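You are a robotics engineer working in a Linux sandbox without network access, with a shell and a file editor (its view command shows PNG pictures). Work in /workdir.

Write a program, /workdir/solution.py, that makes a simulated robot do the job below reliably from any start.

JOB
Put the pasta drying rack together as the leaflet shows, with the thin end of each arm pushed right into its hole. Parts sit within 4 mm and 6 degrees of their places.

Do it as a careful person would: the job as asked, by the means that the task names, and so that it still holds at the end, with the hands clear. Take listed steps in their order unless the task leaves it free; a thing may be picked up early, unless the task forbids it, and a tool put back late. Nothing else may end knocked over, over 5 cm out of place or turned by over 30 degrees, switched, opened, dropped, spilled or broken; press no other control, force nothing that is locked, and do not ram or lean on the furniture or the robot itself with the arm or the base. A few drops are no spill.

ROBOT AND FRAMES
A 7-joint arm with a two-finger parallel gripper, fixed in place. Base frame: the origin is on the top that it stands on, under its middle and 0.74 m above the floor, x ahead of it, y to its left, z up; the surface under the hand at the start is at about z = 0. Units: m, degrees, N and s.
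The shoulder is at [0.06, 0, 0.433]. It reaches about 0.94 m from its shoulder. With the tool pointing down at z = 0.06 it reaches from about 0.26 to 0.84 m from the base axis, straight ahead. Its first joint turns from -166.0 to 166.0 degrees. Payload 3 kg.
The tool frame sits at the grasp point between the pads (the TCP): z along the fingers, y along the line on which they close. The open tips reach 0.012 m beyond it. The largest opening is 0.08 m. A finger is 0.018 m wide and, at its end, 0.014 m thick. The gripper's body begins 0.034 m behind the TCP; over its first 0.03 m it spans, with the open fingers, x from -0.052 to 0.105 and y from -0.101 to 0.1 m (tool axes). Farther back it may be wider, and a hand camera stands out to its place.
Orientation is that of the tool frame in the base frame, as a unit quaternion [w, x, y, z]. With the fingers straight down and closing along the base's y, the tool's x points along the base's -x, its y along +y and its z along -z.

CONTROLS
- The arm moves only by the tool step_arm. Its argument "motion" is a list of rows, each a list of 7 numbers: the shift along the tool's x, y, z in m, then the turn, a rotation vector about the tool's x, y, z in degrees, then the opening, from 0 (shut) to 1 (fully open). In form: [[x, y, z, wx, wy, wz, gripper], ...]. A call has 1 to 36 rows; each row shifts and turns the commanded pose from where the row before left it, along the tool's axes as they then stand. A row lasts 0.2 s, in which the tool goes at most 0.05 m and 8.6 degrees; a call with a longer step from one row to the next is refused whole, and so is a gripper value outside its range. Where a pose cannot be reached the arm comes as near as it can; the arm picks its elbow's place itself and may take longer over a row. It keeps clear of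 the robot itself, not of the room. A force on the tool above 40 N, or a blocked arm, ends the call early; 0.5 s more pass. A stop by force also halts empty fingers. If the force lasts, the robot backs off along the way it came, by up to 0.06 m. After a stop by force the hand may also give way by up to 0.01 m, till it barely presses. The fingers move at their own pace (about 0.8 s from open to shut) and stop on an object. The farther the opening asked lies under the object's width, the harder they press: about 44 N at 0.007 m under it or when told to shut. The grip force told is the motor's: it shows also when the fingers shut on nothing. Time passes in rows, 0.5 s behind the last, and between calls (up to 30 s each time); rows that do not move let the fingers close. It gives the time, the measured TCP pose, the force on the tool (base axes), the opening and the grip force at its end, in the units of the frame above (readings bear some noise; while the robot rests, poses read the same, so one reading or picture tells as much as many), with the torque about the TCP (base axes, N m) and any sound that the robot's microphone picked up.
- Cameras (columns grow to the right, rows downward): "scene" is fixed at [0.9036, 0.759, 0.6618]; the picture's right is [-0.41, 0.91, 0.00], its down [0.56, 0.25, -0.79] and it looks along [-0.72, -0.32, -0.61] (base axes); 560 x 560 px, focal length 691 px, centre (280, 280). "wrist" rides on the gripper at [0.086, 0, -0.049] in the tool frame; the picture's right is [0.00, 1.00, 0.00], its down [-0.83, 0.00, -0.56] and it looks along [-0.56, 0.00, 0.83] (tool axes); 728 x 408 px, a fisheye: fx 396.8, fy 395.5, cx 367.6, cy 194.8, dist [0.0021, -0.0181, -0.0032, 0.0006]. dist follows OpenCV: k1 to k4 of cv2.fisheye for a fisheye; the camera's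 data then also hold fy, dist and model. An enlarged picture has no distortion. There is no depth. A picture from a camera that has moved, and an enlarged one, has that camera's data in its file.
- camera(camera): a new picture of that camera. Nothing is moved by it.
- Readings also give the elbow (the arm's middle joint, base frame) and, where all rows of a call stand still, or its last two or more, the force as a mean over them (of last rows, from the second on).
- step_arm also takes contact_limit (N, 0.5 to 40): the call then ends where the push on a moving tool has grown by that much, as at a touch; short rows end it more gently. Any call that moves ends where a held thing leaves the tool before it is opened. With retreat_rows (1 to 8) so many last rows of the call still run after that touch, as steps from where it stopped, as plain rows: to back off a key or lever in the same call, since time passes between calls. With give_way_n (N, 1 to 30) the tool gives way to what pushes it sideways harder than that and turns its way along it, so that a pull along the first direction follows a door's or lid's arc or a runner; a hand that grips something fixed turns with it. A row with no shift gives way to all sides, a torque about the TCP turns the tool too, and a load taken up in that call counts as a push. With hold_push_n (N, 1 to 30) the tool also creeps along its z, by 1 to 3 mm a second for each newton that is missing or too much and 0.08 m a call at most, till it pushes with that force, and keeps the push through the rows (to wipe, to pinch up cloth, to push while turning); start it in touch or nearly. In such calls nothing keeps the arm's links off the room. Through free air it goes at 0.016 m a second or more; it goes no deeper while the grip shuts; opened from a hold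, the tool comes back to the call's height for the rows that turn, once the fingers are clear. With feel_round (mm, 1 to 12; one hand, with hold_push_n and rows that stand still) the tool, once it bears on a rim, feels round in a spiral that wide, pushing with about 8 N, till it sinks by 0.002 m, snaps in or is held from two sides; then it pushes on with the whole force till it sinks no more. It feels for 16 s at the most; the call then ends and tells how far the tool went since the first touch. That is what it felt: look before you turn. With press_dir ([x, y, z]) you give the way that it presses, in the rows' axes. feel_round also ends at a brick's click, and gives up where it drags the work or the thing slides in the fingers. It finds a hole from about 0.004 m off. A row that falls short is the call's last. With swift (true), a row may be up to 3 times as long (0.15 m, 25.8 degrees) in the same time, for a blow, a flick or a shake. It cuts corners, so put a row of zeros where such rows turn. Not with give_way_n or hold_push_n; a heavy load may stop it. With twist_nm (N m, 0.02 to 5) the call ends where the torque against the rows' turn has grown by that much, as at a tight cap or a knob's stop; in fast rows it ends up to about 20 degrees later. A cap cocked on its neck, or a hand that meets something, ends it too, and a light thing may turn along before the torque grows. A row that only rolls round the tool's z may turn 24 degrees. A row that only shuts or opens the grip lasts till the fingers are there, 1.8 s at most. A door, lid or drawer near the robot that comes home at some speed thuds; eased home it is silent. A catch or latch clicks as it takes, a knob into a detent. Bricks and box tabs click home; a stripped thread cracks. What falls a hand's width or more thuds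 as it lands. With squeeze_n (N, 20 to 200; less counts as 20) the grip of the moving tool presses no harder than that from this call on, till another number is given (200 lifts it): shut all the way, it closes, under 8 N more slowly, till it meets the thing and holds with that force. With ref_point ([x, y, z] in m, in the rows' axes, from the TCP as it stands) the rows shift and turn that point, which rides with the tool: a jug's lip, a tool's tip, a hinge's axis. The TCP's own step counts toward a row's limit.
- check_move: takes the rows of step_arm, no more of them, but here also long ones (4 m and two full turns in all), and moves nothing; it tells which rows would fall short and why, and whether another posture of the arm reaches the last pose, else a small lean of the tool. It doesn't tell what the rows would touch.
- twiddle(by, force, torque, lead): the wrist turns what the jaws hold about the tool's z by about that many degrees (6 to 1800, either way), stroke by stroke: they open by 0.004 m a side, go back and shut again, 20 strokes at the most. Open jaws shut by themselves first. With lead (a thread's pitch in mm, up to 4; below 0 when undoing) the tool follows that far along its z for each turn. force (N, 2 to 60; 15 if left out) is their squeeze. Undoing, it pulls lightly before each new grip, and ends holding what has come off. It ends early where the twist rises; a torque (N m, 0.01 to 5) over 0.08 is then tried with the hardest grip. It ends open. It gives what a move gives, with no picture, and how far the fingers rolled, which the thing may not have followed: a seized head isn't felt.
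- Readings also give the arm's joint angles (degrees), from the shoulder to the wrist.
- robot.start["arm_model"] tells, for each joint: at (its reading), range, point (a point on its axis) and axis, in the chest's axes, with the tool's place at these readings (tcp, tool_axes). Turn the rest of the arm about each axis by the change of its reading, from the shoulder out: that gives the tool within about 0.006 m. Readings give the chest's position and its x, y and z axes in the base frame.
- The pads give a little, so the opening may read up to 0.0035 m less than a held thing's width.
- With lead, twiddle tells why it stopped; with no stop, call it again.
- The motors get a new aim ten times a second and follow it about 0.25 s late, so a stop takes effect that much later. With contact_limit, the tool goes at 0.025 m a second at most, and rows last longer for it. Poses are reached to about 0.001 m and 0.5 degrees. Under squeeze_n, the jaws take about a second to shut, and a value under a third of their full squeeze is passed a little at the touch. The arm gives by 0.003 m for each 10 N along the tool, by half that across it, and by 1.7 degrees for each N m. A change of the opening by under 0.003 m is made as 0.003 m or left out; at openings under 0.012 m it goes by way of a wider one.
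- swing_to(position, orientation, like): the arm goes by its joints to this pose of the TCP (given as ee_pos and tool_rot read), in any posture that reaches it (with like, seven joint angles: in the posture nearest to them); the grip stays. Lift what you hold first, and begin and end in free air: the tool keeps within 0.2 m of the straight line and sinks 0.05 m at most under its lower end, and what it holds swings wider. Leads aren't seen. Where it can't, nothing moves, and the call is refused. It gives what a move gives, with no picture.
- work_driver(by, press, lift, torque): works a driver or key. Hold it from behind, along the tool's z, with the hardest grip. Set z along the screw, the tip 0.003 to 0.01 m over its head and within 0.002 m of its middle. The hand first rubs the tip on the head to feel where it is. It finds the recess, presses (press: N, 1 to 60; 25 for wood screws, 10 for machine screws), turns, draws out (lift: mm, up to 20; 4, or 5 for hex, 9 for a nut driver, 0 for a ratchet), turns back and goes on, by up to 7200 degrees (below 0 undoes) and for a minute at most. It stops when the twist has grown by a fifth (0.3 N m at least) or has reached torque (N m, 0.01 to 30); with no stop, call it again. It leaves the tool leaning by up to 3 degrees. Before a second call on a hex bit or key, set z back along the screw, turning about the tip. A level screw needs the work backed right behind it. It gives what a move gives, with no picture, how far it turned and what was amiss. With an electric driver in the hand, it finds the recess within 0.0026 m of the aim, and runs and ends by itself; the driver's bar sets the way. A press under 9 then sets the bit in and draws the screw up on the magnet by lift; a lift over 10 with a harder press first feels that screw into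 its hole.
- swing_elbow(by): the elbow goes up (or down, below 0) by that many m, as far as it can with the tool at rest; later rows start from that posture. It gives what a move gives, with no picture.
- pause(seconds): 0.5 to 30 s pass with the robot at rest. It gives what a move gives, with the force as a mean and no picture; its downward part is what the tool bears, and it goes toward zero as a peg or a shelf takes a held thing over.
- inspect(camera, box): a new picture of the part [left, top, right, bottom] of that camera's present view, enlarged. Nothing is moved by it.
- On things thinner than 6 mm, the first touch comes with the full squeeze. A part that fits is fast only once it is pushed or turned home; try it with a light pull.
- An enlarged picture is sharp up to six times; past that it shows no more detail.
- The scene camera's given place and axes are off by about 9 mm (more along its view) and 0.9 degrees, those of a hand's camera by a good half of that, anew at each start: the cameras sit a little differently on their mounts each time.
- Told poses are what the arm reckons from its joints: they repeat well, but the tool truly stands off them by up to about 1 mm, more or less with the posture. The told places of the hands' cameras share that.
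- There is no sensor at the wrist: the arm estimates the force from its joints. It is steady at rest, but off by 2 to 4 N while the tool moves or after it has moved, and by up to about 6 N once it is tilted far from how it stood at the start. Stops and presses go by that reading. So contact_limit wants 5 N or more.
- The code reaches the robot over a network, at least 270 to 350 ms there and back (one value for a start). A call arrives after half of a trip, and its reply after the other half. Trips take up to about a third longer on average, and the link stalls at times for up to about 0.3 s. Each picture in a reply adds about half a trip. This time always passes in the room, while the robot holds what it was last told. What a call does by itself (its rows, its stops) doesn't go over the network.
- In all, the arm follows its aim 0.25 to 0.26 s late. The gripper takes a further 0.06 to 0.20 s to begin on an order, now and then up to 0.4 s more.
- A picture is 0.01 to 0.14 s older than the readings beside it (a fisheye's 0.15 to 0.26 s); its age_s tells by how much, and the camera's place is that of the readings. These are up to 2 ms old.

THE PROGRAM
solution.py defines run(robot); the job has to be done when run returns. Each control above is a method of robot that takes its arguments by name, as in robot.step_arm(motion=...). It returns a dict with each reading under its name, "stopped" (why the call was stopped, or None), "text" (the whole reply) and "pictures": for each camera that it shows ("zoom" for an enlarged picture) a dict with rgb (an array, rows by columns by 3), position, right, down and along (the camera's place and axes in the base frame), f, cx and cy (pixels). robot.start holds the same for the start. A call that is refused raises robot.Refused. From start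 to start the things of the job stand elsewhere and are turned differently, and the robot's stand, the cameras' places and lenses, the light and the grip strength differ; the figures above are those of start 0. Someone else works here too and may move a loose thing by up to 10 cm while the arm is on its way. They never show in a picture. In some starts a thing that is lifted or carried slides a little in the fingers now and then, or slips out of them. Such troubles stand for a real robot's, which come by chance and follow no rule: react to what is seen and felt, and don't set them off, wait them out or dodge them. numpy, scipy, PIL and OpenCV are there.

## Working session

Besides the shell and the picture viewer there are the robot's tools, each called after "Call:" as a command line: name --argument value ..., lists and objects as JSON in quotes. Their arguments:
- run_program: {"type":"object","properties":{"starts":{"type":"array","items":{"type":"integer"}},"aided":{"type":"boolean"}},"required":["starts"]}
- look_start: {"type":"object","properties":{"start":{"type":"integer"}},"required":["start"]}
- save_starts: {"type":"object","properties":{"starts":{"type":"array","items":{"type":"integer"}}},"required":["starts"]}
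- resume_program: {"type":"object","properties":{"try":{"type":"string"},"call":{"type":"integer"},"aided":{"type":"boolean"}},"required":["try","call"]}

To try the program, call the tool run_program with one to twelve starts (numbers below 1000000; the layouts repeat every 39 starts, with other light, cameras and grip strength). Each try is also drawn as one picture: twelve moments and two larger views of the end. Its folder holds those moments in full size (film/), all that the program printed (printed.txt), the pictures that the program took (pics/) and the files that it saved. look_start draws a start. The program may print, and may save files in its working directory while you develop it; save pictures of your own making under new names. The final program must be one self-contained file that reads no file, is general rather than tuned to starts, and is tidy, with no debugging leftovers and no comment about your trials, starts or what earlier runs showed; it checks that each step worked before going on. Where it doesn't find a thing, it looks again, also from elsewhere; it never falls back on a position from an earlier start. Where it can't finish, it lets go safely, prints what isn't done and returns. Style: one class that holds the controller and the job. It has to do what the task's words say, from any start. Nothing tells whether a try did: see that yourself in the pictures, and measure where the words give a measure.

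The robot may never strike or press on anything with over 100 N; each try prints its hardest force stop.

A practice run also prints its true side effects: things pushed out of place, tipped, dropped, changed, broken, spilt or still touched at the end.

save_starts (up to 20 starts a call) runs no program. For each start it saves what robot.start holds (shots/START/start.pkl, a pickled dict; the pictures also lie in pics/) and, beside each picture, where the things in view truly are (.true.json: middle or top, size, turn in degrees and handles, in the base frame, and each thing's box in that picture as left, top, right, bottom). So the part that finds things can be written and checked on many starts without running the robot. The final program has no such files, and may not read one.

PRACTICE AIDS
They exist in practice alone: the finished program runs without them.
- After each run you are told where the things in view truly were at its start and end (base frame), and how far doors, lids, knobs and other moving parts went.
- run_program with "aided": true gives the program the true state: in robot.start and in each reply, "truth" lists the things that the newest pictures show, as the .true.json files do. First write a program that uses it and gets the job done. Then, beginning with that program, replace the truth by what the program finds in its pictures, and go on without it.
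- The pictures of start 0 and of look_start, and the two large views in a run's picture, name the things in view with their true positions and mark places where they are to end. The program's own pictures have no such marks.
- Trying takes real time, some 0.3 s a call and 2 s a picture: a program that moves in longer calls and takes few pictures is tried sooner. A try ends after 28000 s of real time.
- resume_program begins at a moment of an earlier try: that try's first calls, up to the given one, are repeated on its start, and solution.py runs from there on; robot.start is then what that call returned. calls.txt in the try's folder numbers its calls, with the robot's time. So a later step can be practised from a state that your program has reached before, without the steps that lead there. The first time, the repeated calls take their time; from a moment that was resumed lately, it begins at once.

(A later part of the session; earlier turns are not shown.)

View /workdir/out/a.png

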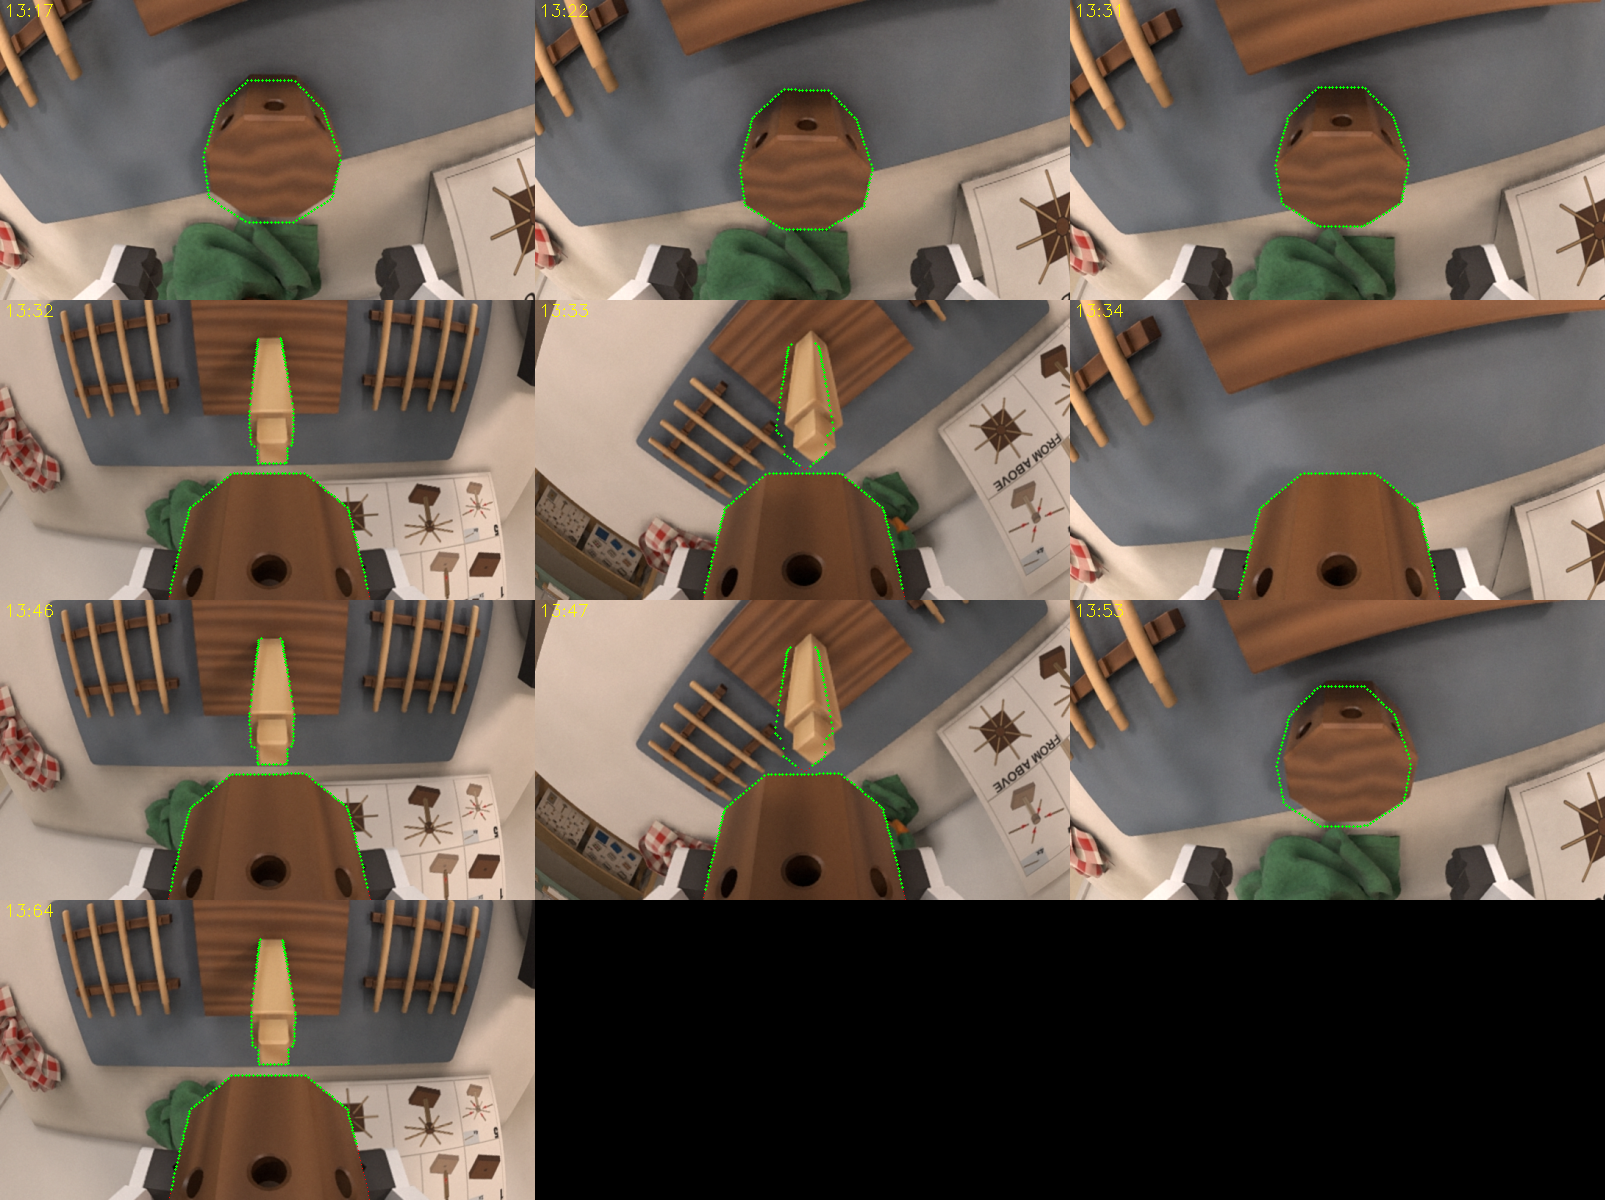

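```bash
cd /workdir; wc -l src/*.py; cat src/a_head.py src/b_motion.py
```

```text
  268 src/a_head.py
  294 src/b_motion.py
  167 src/c_vision.py
  165 src/d_find.py
  187 src/e_stock.py
  245 src/f_hands.py
  367 src/g_job.py
 1693 total
"""Puts the pasta drying rack together in the leaflet's order.

The post goes into the foot, the head onto the post, then come the four arms
that run square to the foot's sides and last the four diagonal ones.

Poses are 4 x 4 matrices in the base frame unless they are named otherwise.
Lengths are in m, joint angles in radians and all other angles in degrees.
"""
import contextlib
import functools
import itertools

import cv2
import numpy as np
from scipy.sparse.csgraph import dijkstra
from scipy.spatial.distance import cdist
from scipy.spatial.transform import Rotation

X, Y, Z = np.eye(3)


def unit(v):
    return v / (np.linalg.norm(v, axis=-1, keepdims=True) + 1e-12)


def pose(rotation=np.eye(3), place=(0, 0, 0)):
    result = np.eye(4)
    result[:3, :3], result[:3, 3] = rotation, place
    return result


def shift(*place):
    return pose(place=np.hstack(place))


def turn(axis, degrees):
    return pose(cv2.Rodrigues(np.radians(degrees) * np.asarray(axis, float))[0])


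def nudge(six):
    """The pose for a shift and a rotation vector in radians."""
    return pose(cv2.Rodrigues(np.asarray(six[3:], float))[0], six[:3])


def axes(place, x, z):
    """The pose at a place with that z axis, and its x axis as near to x as can be."""
    z = unit(z)
    y = unit(np.cross(z, x))
    return pose(np.column_stack([np.cross(y, z), y, z]), place)


def apply(frame, points):
    return np.asarray(points) @ frame[:3, :3].T + frame[:3, 3]


def heading(v):
    return np.degrees(np.arctan2(v[1], v[0]))


def gap(a, b):
    """Distance and angle between two poses."""
    angle = Rotation.from_matrix(a[:3, :3].T @ b[:3, :3]).magnitude()
    return np.linalg.norm(a[:3, 3] - b[:3, 3]), np.degrees(angle)


def between(a, b, step, degrees):
    """Evenly spaced poses on the straight way from a to b, without a."""
    distance, angle = gap(a, b)
    count = int(max(1, np.ceil(distance / step - 1e-6), np.ceil(angle / degrees - 1e-6)))
    spin = Rotation.from_matrix(a[:3, :3].T @ b[:3, :3]).as_rotvec()
    return [pose(a[:3, :3] @ cv2.Rodrigues(spin * t)[0], a[:3, 3] + t * (b[:3, 3] - a[:3, 3]))
            for t in np.arange(1, count + 1) / count]


def ramp(value, none, full):
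    return np.clip((value - none) / (full - none), 0, 1)


def prism(sides, *levels):
    """Corners of a convex body round z, from (distance of its faces, height) pairs."""
    a = 2 * np.pi * (np.arange(sides) + 0.5) / sides
    ring = np.column_stack([np.cos(a), np.sin(a), 0 * a]) / np.cos(np.pi / sides)
    return np.vstack([radius * ring + height * Z for radius, height in levels])


def block(half, radius, middle=(0, 0, 0)):
    """Corners of a box with rounded edges."""
    signs = np.array(list(itertools.product((-1, 1), repeat=3)))
    ways = unit(np.array([w for w in itertools.product(range(3), repeat=3) if max(w) == 2], float))
    return (signs[:, None] * (np.array(half) - radius + radius * ways)).reshape(-1, 3) + middle


def rim(x, y, width, weights):
    """Four strips round a rectangle, for a pattern."""
    return [(strip, weights) for strip in ((-x, x, y, y + width), (-x, x, -y - width, -y),
                                           (x, x + width, -y, y), (-x - width, -x, -y, y))]


def balls(radius, first, last=None, count=1):
    """A row of spheres, as x, y, z, radius."""
    return [(*p, radius) for p in np.linspace(first, first if last is None else last, count)]


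# The kit. The foot's and the head's frames lie in their undersides, the post's in
# its middle and an arm's in its thin tip; z runs along the post, and toward that tip.
KIT = {'foot': 1, 'post': 1, 'head': 1, 'arm': 8}
BOARD_HALF, BOARD_TOP = (0.33, 0.15), 0.012
TABLE_Y = -0.45, 0.26  # where across the board a part may come to lie
RAIL_TOP, RAILS_Y = 0.024, (-0.09, 0.0)
FOOT_HALF, FOOT_HEIGHT = 0.088, 0.034
POST_HALF, POST_REACH, TENON_HALF, TENON = 0.013, 0.114, 0.008, 0.024
HEAD_HALF, HEAD_HEIGHT, HOLE_HEIGHT, HOLE_SLOPE = 0.029, 0.047, 0.0368, 2.0
ARM_RADIUS, ARM_LENGTH, PIN_RADIUS, PIN = 0.005, 0.1695, 0.004, 0.0172

# Each part as convex pieces, for finding its outline in a picture.
SHAPES = {
    'board': [block((*BOARD_HALF, BOARD_TOP / 2), 0.002, Z * BOARD_TOP / 2)],
    'foot': [block((FOOT_HALF, FOOT_HALF, FOOT_HEIGHT / 2), 0.003, Z * FOOT_HEIGHT / 2)],
    'post': [block((POST_HALF, POST_HALF, POST_REACH - TENON), 0.002),
             prism(4, (TENON_HALF - 0.0015, -POST_REACH), (TENON_HALF, 0.0015 - POST_REACH),
                   (TENON_HALF, POST_REACH - 0.0015), (TENON_HALF - 0.0015, POST_REACH))],
    'head': [prism(8, (HEAD_HALF - 0.0015, 0), (HEAD_HALF, 0.0015),
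                   (HEAD_HALF, HEAD_HEIGHT - 0.0015), (HEAD_HALF - 0.0015, HEAD_HEIGHT))],
    'arm': [prism(24, (ARM_RADIUS - 0.001, -ARM_LENGTH), (ARM_RADIUS, 0.001 - ARM_LENGTH),
                  (ARM_RADIUS, -PIN)),
            prism(24, (PIN_RADIUS, -PIN), (PIN_RADIUS, -0.0012), (PIN_RADIUS - 0.0012, 0))],
}

# Flat faces within that outline whose rims show from near by.
FACES = {'head': [prism(8, (HEAD_HALF - 0.0015, HEAD_HEIGHT))]}

# Each part as boxes (frame, half sizes, padding) where it is in the way, and as spheres when held.
BOXES = {
    'foot': [(shift(Z * FOOT_HEIGHT / 2), (FOOT_HALF, FOOT_HALF, FOOT_HEIGHT / 2), 0)],
    'post': [(np.eye(4), (POST_HALF, POST_HALF, POST_REACH), 0)],
    'head': [(shift(Z * HEAD_HEIGHT / 2) @ turn(Z, 45 * k), (HEAD_HALF, 0.012, HEAD_HEIGHT / 2), 0)
             for k in range(4)],
    'arm': [(shift(-Z * ARM_LENGTH / 2), (0, 0, ARM_LENGTH / 2 - 0.003), ARM_RADIUS)],
}
LOADS = {
    'post': balls(0.018, -0.1 * Z, 0.1 * Z, 11),
    'head': balls(0.034, 0.021 * Z, 0.026 * Z, 2),
    'arm': balls(0.006, -0.165 * Z, -0.005 * Z, 21),
    'hanging arm': [ball for angle in range(-100, 11, 10) for ball in balls(0.014, 0 * Z, turn(Y, angle)[:3, 2] / 6.5, 7)],
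}
# What stands behind the board, in its frame. The cloth's box holds till the cloth has been seen;
# from then on it counts as a heap, given as (distance in from its outline, height).
LEAFLET_BOX = shift(-0.27, 0.168, 0) @ turn(X, 56) @ shift(0, 0.16, -0.1), (0.3, 0.16, 0.1), 0
WALL_BOX = shift(0, 0.9, 0), (3, 0.5, 3), 0
CLOTH_BOXES = [(shift(0.15, 0.3, 0), (0.16, 0.1, 0.03), 0.02), (shift(0.15, 0.3, 0), (0.11, 0.04, 0.08), 0.035)]
HEAP = (0.02, 0.02), (0, 0.025), (0.015, 0.05), (0.04, 0.085)

# What each thing looks like from above: rectangles (x from, x to, y from, y to), each with
# what speaks for and against it there, as weights of table, board, pale and dark wood.
PALE, DARK = np.eye(4)[2:]
PATTERNS = {
    'board': [((-0.33, 0.33, -0.15, 0.15), (-1, 1, 0, 0)), ((-0.29, 0.29, -0.13, 0.04), (PALE + DARK) / 2)]
    + rim(0.335, 0.155, 0.035, (0.1, -0.1, 0, 0)),
    'foot': [((-0.085, 0.085, -0.085, 0.085), DARK)] + rim(0.092, 0.092, 0.012, -DARK / 4),
    'post': [((-0.11, 0.11, -0.011, 0.011), PALE)] + rim(0.118, 0.018, 0.012, -PALE / 3),
    'head': [((-0.022, 0.022, -0.022, 0.022), DARK)] + rim(0.035, 0.035, 0.01, -DARK / 4),
    'arm': [((-0.082, 0.082, -0.003, 0.003), PALE)] + rim(0.087, 0.007, 0.005, -PALE / 4),
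}
# The height at which each pattern is sought, the size of the cells and the angles to try.
SEARCHES = {'board': (0.012, 0.008, range(0, 360, 3)), 'foot': (0.046, 0.004, range(0, 90, 2)),
            'post': (0.03, 0.003, range(0, 180, 3)), 'head': (0.045, 0.003, range(0, 90, 30)),
            'arm': (0.025, 0.002, range(0, 180, 2))}
# How far a part that was seen lying may be off, along and about its own axes.
SPREADS = {'board': (0.01, 0.01, 0.0002, 0.02, 0.02, 2), 'foot': (0.01, 0.01, 0.0002, 0.02, 0.02, 3),
           'head': (0.006, 0.006, 0.0003, 0.1, 0.1, 6), 'post': (0.00005, 0.005, 0.005, 3, 0.02, 0.02),
           'arm': (0.00005, 0.005, 0.005, 3, 0.02, 0), 'aslant': (0.004, 0.005, 0.005, 3, 2, 0),
           'in hole': (0.001, 0.001, 0.001, 2, 2, 0)}

# The robot as spheres: the links by the joint that carries them, measured from the
# shoulder with the arm straight up, and the hand in the tool frame.
UPRIGHT = np.radians([0, 0, 0, 0, 0, 180, 0])
LINKS = {
    2: balls(0.065, (0, 0, 0.12), (0, 0, 0.22), 3) + balls(0.06, (0.08, 0.055, 0.316)),
    3: balls(0.06, (0.08, -0.055, 0.316), (0.08, 0, 0.316), 2)
    + balls(0.06, (0.05, -0.03, 0.37), (0, 0, 0.43), 2),
    4: balls(0.058, (0, 0, 0.47), (0, 0.03, 0.53), 3) + balls(0.036, (0, 0.075, 0.56), (0, 0.092, 0.65), 4)
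    + balls(0.053, (0, 0.08, 0.7), (0, 0.03, 0.7), 3),
    5: balls(0.053, (0, -0.005, 0.7), (0.088, 0, 0.7), 4) + balls(0.048, (0.088, 0, 0.738), (0.088, 0, 0.67), 3),
}
HAND = (balls(0.046, (0, 0, -0.155), (0, 0, -0.135), 2)
        + balls(0.028, (-0.018, -0.066, -0.133), (0.018, -0.066, -0.133), 2)
        + balls(0.014, (0, 0.06, -0.125), (0, 0.1, -0.12), 3)
        + balls(0.027, (0, -0.078, -0.092), (0, 0.078, -0.092), 6)
        + balls(0.025, (0, -0.08, -0.068), (0, 0.08, -0.068), 7)
        + balls(0.013, (-0.007, -0.089, -0.049), (-0.007, 0.089, -0.049), 12)
        + balls(0.013, (0.007, -0.089, -0.049), (0.007, 0.089, -0.049), 12)
        + balls(0.021, (-0.04, 0, -0.061), (-0.04, 0, -0.076), 2)
        + balls(0.013, (0.04, 0, -0.092), (0.075, 0, -0.078), 3) + balls(0.022, (0.097, 0, -0.067)))
FINGER = ([(x, y, z, 0.0045) for x in (-0.005, 0.005) for y in (0.004, 0.01) for z in (0.0075, 0, -0.007)]
          + [(x, y, 0.011, 0.001) for x in (-0.008, 0.008) for y in (0.001, 0.013)]
          + balls(0.0105, (0, 0.012, -0.017), (0, 0.016, -0.029), 2))
FINGER_BOXES = [(0.007, 0.002, (0.0095, 0.007, 0.01)), (0.014, -0.022, (0.0105, 0.013, 0.016))]
# The first six joints of postures with the hand down and ahead, from which others are sought.
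STANCES = [(0, 20, 0, 115, 0, 50), (30, 30, -30, 115, 20, 40), (-30, 30, 30, 115, -20, 40),
           (60, 40, -55, 115, 50, 30), (-60, 40, 55, 115, -50, 30), (45, 25, -10, 160, 60, 0), (-45, 25, 10, 160, -60, 0)]
FULL_OPENING = 0.08
SIGHT = 30  # from the tool's z to the middle of the view that the fingers leave free
MOUNT_SPREAD = (0.006, 0.006, 0.009, 0.6, 0.6, 0.6)

# For each part the opening with which it is approached and its width between the pads.
OPENINGS = {'post': 0.044, 'head': FULL_OPENING, 'arm': 0.022, 'hanging arm': 0.022}
WIDTHS = {'post': 2 * POST_HALF, 'head': 2 * HEAD_HALF, 'arm': 2 * ARM_RADIUS, 'hanging arm': 2 * PIN_RADIUS}
LENGTHS = {'post': 2 * POST_REACH, 'head': 2 * HEAD_HALF, 'arm': ARM_LENGTH}
ROLLS = (0, 10, -10, 25, -25, 45, -45)  # of the hand about an arm that it puts in
ENTRY_SLOPE = 4.0  # a little steeper than the hole, which tips up as the post gives
SAG = 500  # degrees that a free arm hangs for each m that it stands out
SEATED = 0.0015  # the widest gap between the head and the shoulder of an arm that is right in
STRAIGHT = 1.7  # how far an arm may point aside, in the play of its hole and of the post
HEAD_SEEN = 0.8  # how well the head's outline has to lie on edges
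# Where a tenon is tried, one after another, round the place where its socket seems to be.
POKES = 0.0025 * np.array([(0, 0), (1, 0), (-1, 0), (0, 1), (0, -1), (2, 0), (-2, 0), (1, 1), (-1, -1), (1, -1), (-1, 1)])
WARMTH_WEIGHT = 800
RELAY_COST = 20
# Where the camera looks, one after another, for the parts: x and y on the board, the
# distance, and the way that the hand faces with the leeway in that.
OUTLOOKS = [(0, -0.01, 0.46, 90, 0), (-0.17, -0.04, 0.33, 0, 0), (0.17, -0.04, 0.33, 0, 0),
            (0, -0.2, 0.4, 90, 180), (-0.3, -0.2, 0.35, 90, 180), (0.3, -0.2, 0.35, 90, 180),
            (0.35, 0.05, 0.35, 90, 180), (-0.35, 0.05, 0.35, 90, 180), (0, 0.08, 0.4, 90, 180)]


def middle_of(kind, place):
    return apply(place, BOXES[kind][0][0][:3, 3])


def shallow(pitch):
    """How far short of an arm's axis the tool stays so that the fingertips just clear what it lies on."""
    return 0.012 + (0.009 * np.sin(np.radians(abs(pitch))) - 0.0043) / np.cos(np.radians(pitch))


def swivel(degrees):
    """How an arm moves, in its own frame, as it turns aside in its hole."""
    return shift(-Z * PIN / 2) @ turn(X, degrees) @ shift(Z * PIN / 2)


class RackBuilder:
    """Drives the robot through the job."""

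    def __init__(self, robot):
        self.robot = robot
        self.random = np.random.default_rng(0)
        self.held = None
        self.read(robot.start)
        self.aim = self.tool.copy()
        self.opening = FULL_OPENING
        self.model_arm(robot.start)
        self.lens = robot.start['pictures']['wrist']
        self.wrist = np.linalg.inv(self.tool) @ self.camera_pose(self.lens)
        self.mount = np.eye(4)
        self.board = None
        self.parts = {}
        self.loose_arms = []
        self.filled = set()
        self.fixed = set()
        self.bare = None
        self.not_seen = []
        self.failed_grips = []
        self.off_cloth = None
        self.seating = {}
        self.straightened = 0
        self.source = self.way_out = None
        self.misfits = 0
        self.next_hole = None
        self.stale = True

    # ---- The arm's kinematics ----

    def model_arm(self, start):
        model, chest = start['arm_model'], np.array(start['chest position'])
        self.reference, self.limits = np.radians(model['at']), np.radians(model['range'])
        self.pivots, self.hinges = np.array(model['point']) + chest, unit(np.array(model['axis']))
        self.twists = np.zeros((7, 4, 4))
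        for twist, pivot, hinge in zip(self.twists, self.pivots, self.hinges):
            twist[:3, :3], twist[:3, 3] = np.cross(np.eye(3), hinge), np.cross(pivot, hinge)
        self.flange = axes(np.array(model['tcp']) + chest, *np.array(model['tool_axes'])[[0, 2]])
        upright = self.links(UPRIGHT[None])[0]
        self.link_balls = {
            joint: np.c_[apply(np.linalg.inv(upright[joint]), np.array(row)[:, :3] + self.pivots[1]),
                         np.array(row)[:, 3]]
            for joint, row in LINKS.items()}

    def links(self, postures):
        """How each link is moved from the reference posture."""
        angle = (postures - self.reference)[..., None, None]
        moves = np.eye(4) + np.sin(angle) * self.twists + (1 - np.cos(angle)) * (self.twists @ self.twists)
        for joint in range(1, 7):
            moves[:, joint] = moves[:, joint - 1] @ moves[:, joint]
        return moves

    def forward(self, postures):
        """The tool's poses and Jacobians."""
        moves = self.links(postures)
        tools = moves[:, 6] @ self.flange
        hinges = (moves[..., :3, :3] @ self.hinges[..., None])[..., 0]
        pivots = (moves[..., :3, :3] @ self.pivots[..., None])[..., 0] + moves[..., :3, 3]
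        columns = np.concatenate([np.cross(hinges, tools[:, None, :3, 3] - pivots), hinges], 2)
        return tools, columns.transpose(0, 2, 1)

    def solve(self, targets, postures, rounds, spare):
        """Moves postures to the targets by the least joint motion, as the robot does."""
        low, high = self.limits[:, 0] + spare, self.limits[:, 1] - spare
        for _ in range(rounds):
            tools, jacobian = self.forward(postures)
            spin = Rotation.from_matrix(targets[:, :3, :3] @ tools[:, :3, :3].transpose(0, 2, 1))
            error = np.c_[targets[:, :3, 3] - tools[:, :3, 3], spin.as_rotvec()]
            normal = jacobian @ jacobian.transpose(0, 2, 1) + 1e-4 * np.eye(6)
            step = (jacobian.transpose(0, 2, 1) @ np.linalg.solve(normal, error[..., None]))[..., 0]
            step /= np.maximum(1, np.abs(step).max(1, keepdims=True) / 0.4)
            postures = np.clip(postures + step, low, high)
        return postures, np.linalg.norm(error * [1, 1, 1, 0.1, 0.1, 0.1], axis=1) < 5e-4

    # ---- What is in the way ----

    @staticmethod
    def boxes(things, margin=0):
        """The boxes, as (frame, half sizes, padding), of things given as (kind, pose)."""
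        return [(place @ frame, half, padding + margin)
                for kind, place in things for frame, half, padding in BOXES[kind]]

    def things(self):
        """The parts whose places are known, as (kind, pose)."""
        arms = self.loose_arms + [self.seat(hole) for hole in self.filled]
        return list(self.parts.items()) + [('arm', arm) for arm in arms]

    def home(self, kind):
        """Where the post or the head belongs."""
        height = POST_REACH - TENON if kind == 'post' else 2 * (POST_REACH - TENON)
        return self.parts['foot'] @ shift(Z * (FOOT_HEIGHT + height))

    def seat(self, hole, slope=HOLE_SLOPE, out=0):
        """Where the arm of that hole belongs. The even holes lie square to the foot's sides."""
        mouth = self.parts['head'] @ turn(Z, 45 * hole) @ shift(HEAD_HALF, 0, HOLE_HEIGHT)
        return mouth @ turn(Y, -90 - slope) @ shift((PIN - out) * Z)

    def rails(self):
        """The boxes of the notched strips on which the arms are laid out."""
        return [(self.board @ shift(side * 0.2125, y, 0.0195), (0.086, 0.006, 0.0075), 0)
                for side in (-1, 1) for y in RAILS_Y]

    def obstacles(self):
        boxes = [(shift(0, 0, -0.5), (3, 3, 0.5), -0.001),
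                 (shift(-0.03, 0.04, 0.05), (0.185, 0.2, 0.05), 0),
                 (shift(-0.165, 0.15, 0.7), (0, 0, 0.7), 0.06)]
        if self.board is not None:
            near = [(np.eye(4), (*BOARD_HALF, BOARD_TOP), -0.001), LEAFLET_BOX, WALL_BOX]
            near += CLOTH_BOXES if self.off_cloth is None else []
            boxes += [(self.board @ frame, half, padding) for frame, half, padding in near] + self.rails()
        return boxes + self.boxes(self.things())

    def clearance(self, postures, opening=None, loaded=True, boxes=None):
        """The least room round the robot and its load; the upper links count as a little thicker."""
        finger = np.array(FINGER) + [0, (self.opening if opening is None else opening) / 2, 0, 0]
        hand = np.vstack([np.array(HAND) + [0, 0, 0, 0.003], finger, finger * [1, -1, 1, 1]])
        if self.held and loaded:
            load = np.array(LOADS[self.held[0]])
            hand = np.vstack([hand, np.c_[apply(self.held[1], load[:, :3]), load[:, 3]]])
        rows = {joint: row + [0, 0, 0, 0.01] for joint, row in self.link_balls.items()}
        rows[6] = np.c_[apply(self.flange, hand[:, :3]), hand[:, 3]]
        moves = self.links(postures)
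        centres = np.concatenate([moves[:, joint, :3, :3] @ row[:, :3].T + moves[:, joint, :3, 3:]
                                  for joint, row in rows.items()], 2).astype(np.float32)
        radii = np.concatenate([row[:, 3] for row in rows.values()]).astype(np.float32)
        if boxes is not None:
            return self.room(centres, radii, boxes)
        far_end = len(rows[2]) + len(rows[3])
        trunk = centres[:, :, far_end:] - self.pivots[1][:, None]
        trunk[:, 2] = np.maximum(trunk[:, 2] - 0.1, 0)
        return np.min([(np.linalg.norm(trunk, axis=1) - 0.13 - radii[far_end:]).min(1),
                       self.room(centres, radii, self.obstacles()), self.room_over_cloth(centres, radii)], axis=0)

    def room_over_cloth(self, centres, radii):
        """Like room. The heap's first level is firm; to brush the soft rest counts as a very tight way."""
        if self.off_cloth is None:
            return np.full(len(centres), np.inf)
        x, y, z = apply(np.linalg.inv(self.board).astype(np.float32), centres.transpose(0, 2, 1)).transpose(2, 0, 1)
        off = self.off_cloth[tuple(np.clip(np.array([y, x]) / 0.01 + 50.5, 0, 100).astype(int))]
        firm, *soft = ((np.hypot(np.maximum(off + inset, 0), np.maximum(z - height, 0)) - radii).min(1)
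                       for inset, height in HEAP)
        return np.minimum(firm, np.maximum(np.min(soft, axis=0), 0.0016))

    @staticmethod
    def room(centres, radii, boxes):
        """For each of several sets of spheres (centres as columns), the least distance to the boxes."""
        room = np.full(len(centres), np.inf)
        for frame, half, padding in boxes:
            back = np.linalg.inv(frame).astype(np.float32)
            out = np.abs(back[:3, :3] @ centres + back[:3, 3:]) - np.float32(half)[:, None]
            distance = np.sqrt((np.maximum(out, 0) ** 2).sum(1)) + np.minimum(out.max(1), 0)
            room = np.minimum(room, (distance - radii).min(1) - padding)
        return room

    # ---- Planning ----

    def seeds(self, tool):
        """Postures to start from, with the elbow and the wrist to either side."""
        bearing = heading(tool[:3, 3] - 0.2 * tool[:3, 2])
        roll = (bearing + 180 - heading(np.cross(tool[:3, 1], -Z)) + 225) % 360 - 225
        guesses = [(bearing + first, *middle, last) for first, *middle in STANCES
                   for last in (roll, roll + 360 * (1 if roll < -45 else -1)) if -290 < last < 200]
        return np.clip(np.radians(guesses), *self.limits.T)

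    @staticmethod
    def unfolded(postures):
        """Whether the wrist keeps the hand and its camera well off the forearm."""
        return (postures[:, 5] < 2.3) & ((postures[:, 5] > -0.15) | (postures[:, 6] > 0.3))

    def choose(self, strokes, costs, opening=None, least=0.001, loaded=1, more_seeds=()):
        """Ranks ways to run one of several strokes (equally long lists of tool poses).

        Returns (stroke's number, posture at its first pose, cost), best first. The load
        is minded on the first `loaded` poses only.
        """
        if not len(strokes):
            return []
        strokes = np.array(strokes)
        seeds = [[*self.seeds(stroke[0]), *more_seeds] for stroke in strokes]
        which = np.repeat(np.arange(len(strokes)), [len(s) for s in seeds])
        postures, good = self.solve(strokes[which, 0], np.vstack(seeds), 25, 0.12)
        which, first = which[good], postures[good]
        postures, room, ease = first, np.full(len(first), np.inf), np.full(len(first), np.inf)
        for k in range(strokes.shape[1]):
            if not len(which):
                return []
            postures, good = self.solve(strokes[which, k], postures, 6, 0.07)
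            here = self.clearance(postures, opening, k < loaded)
            room = np.minimum(room, here)
            stiffness = np.linalg.svd(self.forward(postures)[1], compute_uv=False)[:, -1]
            spare = np.minimum(postures - self.limits[:, 0], self.limits[:, 1] - postures).min(1)
            ease = np.minimum(ease, np.minimum(stiffness / 0.12, spare / 0.35))
            good &= (here > (max(least, 0.008) if k == 0 else least)) & (ease > 0.2) & self.unfolded(postures)
            which, first, postures, room, ease = (a[good] for a in (which, first, postures, room, ease))
        cost = (np.asarray(costs)[which] + 2 * (1 - np.minimum(room / 0.012, 1)) ** 2
                + 3 * (1 - np.minimum(ease, 1)) ** 2 + 0.08 * np.linalg.norm(first - self.joints, axis=1)
                + 0.15 * first[:, 2] ** 2 + 0.05 * first[:, 4] ** 2)
        return [(which[k], first[k], cost[k]) for k in np.argsort(cost)]

    def detours(self, start, goal, count):
        """Random postures, mostly with the tool above the straight joint motion between two others."""
        share, size, scatter = self.random.uniform([-0.5, 0, 0], [1.5, 1, 1], (count, 3)).T[..., None]
        postures = start + np.clip(share, 0, 1) * (goal - start)
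        targets = self.forward(postures)[0]
        targets[:, :3, 3] += size ** 0.7 * self.random.uniform([-0.15, -0.15, 0.1], [0.15, 0.15, 0.4], (count, 3))
        postures = self.solve(targets, postures, 6, 0.1)[0] + scatter ** 2 * self.random.normal(0, 0.3, (count, 7))
        return np.clip(postures, self.limits[:, 0] + 0.1, self.limits[:, 1] - 0.1)

    def route(self, goal):
        """Postures through which straight joint motions lead to the goal, or None."""
        ends = np.array([self.joints, goal])
        end_room = self.clearance(ends)
        end_places = self.forward(ends)[0][:, :3, 3]

        def is_free(a, b, wanted):
            postures = np.linspace(a, b, 2 + int(np.abs(a - b) @ [36, 36, 30, 24, 12, 12, 8]))
            away = np.linalg.norm(self.forward(postures)[0][:, None, :3, 3] - end_places, axis=2)
            needed = np.minimum(wanted, (np.minimum(end_room, wanted) - 0.003 + 0.08 * away).min(1))
            return (self.clearance(postures[::6]) > needed[::6]).all() and (self.clearance(postures) > needed).all()

        for wanted, count in ((0.03, 100), (0.03, 200), (0.015, 300), (0.006, 400)):
            if is_free(*ends, wanted):
                return [goal]
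            nodes = self.detours(*ends, count)
            nodes = np.vstack([ends, nodes[(self.clearance(nodes) > wanted) & self.unfolded(nodes)]])
            lengths = np.linalg.norm((nodes[:, None] - nodes) * [1, 1, 0.8, 0.8, 0.4, 0.4, 0.3], axis=2) + 0.25
            lengths = lengths ** 1.3
            checked = set()
            while len(checked) < 2 * count:
                before = dijkstra(lengths, indices=1, return_predecessors=True)[1]
                if before[0] < 0:
                    break
                path = [0]
                while path[-1] != 1:
                    path.append(before[path[-1]])
                for a, b in zip(path, path[1:]):
                    if (a, b) not in checked:
                        checked.add((a, b))
                        if not is_free(nodes[a], nodes[b], wanted):
                            lengths[a, b] = lengths[b, a] = np.inf
                            suspects = [node for node in (a, b) if node > 1]
                            lengths[suspects] *= 1.3
                            lengths[:, suspects] *= 1.3
                            break
                else:
                    return list(nodes[path[1:]])
        return None

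    # ---- Moving ----

    def read(self, reply):
        w, x, y, z = reply['tool_rot']
        self.tool = pose(Rotation.from_quat([x, y, z, w]).as_matrix(), reply['ee_pos'])
        self.joints = np.radians(reply['joint angles'])
        self.width = reply['grip_width']
        if self.held and self.width < WIDTHS[self.held[0]] - 0.006:
            kind, self.held, self.aim = self.held[0], None, self.tool.copy()
            raise RuntimeError(f'The {kind} slipped out of the fingers.')
        return reply

    def run_rows(self, poses, **options):
        """Commands the tool through the poses. Returns whether it got to the last one."""
        rows, before = [], self.aim
        for target in poses:
            step = np.linalg.inv(before) @ target
            spin = Rotation.from_matrix(step[:3, :3]).as_rotvec(degrees=True)
            rows.append([*step[:3, 3].tolist(), *spin.tolist(), self.opening / FULL_OPENING])
            before = target
        for k in range(0, len(rows), 36):
            reply = self.read(self.robot.step_arm(motion=rows[k:k + 36], **options))
            if reply['stopped']:
                break
        distance, angle = gap(self.tool, before)
        arrived = not reply['stopped'] and distance < 0.008 and angle < 3
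        self.aim = before if arrived else self.tool.copy()
        return arrived

    def glide(self, target, step=0.02, **options):
        return self.run_rows(between(self.aim, target, step, 4) + [target], **options)

    def touch(self, target):
        """Goes to a pose, slowly for the last bit, and stops where it meets something."""
        way = between(self.aim, target, 0.001, 1)
        return self.run_rows(way[3:-7:4] + way[-7:] + [target], contact_limit=8)

    def set_opening(self, opening, **options):
        self.opening = opening
        self.run_rows([self.aim] * 2, **options)

    def swing(self, posture):
        """Goes to a posture by the joints, in pieces that keep the tool near a straight line and aren't refused."""
        places = self.forward(np.linspace(self.joints, posture, 9))[0][:, :3, 3]
        bow = np.linalg.norm(places - np.linspace(places[0], places[-1], 9), axis=1).max()
        dip = places[[0, -1], 2].min() - places[:, 2].min()
        span = np.abs(posture - self.joints).max()
        if bow < 0.08 and dip < 0.025 and span < 2.4:
            target = self.forward(posture[None])[0][0]
            x, y, z, w = Rotation.from_matrix(target[:3, :3]).as_quat().tolist()
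            with contextlib.suppress(self.robot.Refused):
                reply = self.read(self.robot.swing_to(position=target[:3, 3].tolist(), orientation=[w, x, y, z],
                                                      like=np.degrees(posture).tolist()))
                arrived = not reply['stopped'] and gap(self.tool, target)[0] < 0.008
                self.aim = target if arrived else self.tool.copy()
                if reply['stopped']:
                    raise RuntimeError('The arm was stopped on its way.')
                return arrived
        return span > 0.2 and self.swing((self.joints + posture) / 2) and self.swing(posture)

    def go(self, strokes, costs, travel=None, **options):
        """Takes the tool to the start of the best stroke, with the fingers set to `travel` if given.

        Returns that stroke's number, or None.
        """
        ranked = self.choose(strokes, costs, more_seeds=[self.joints], **options)
        if ranked and travel not in (None, self.opening):
            self.set_opening(travel)
        for number, posture, _ in ranked[:2] + ranked[2::max(1, len(ranked) // 4)]:
            path = self.route(posture)
            if path is not None and all(self.swing(step) for step in path):
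                return number
        return None
```

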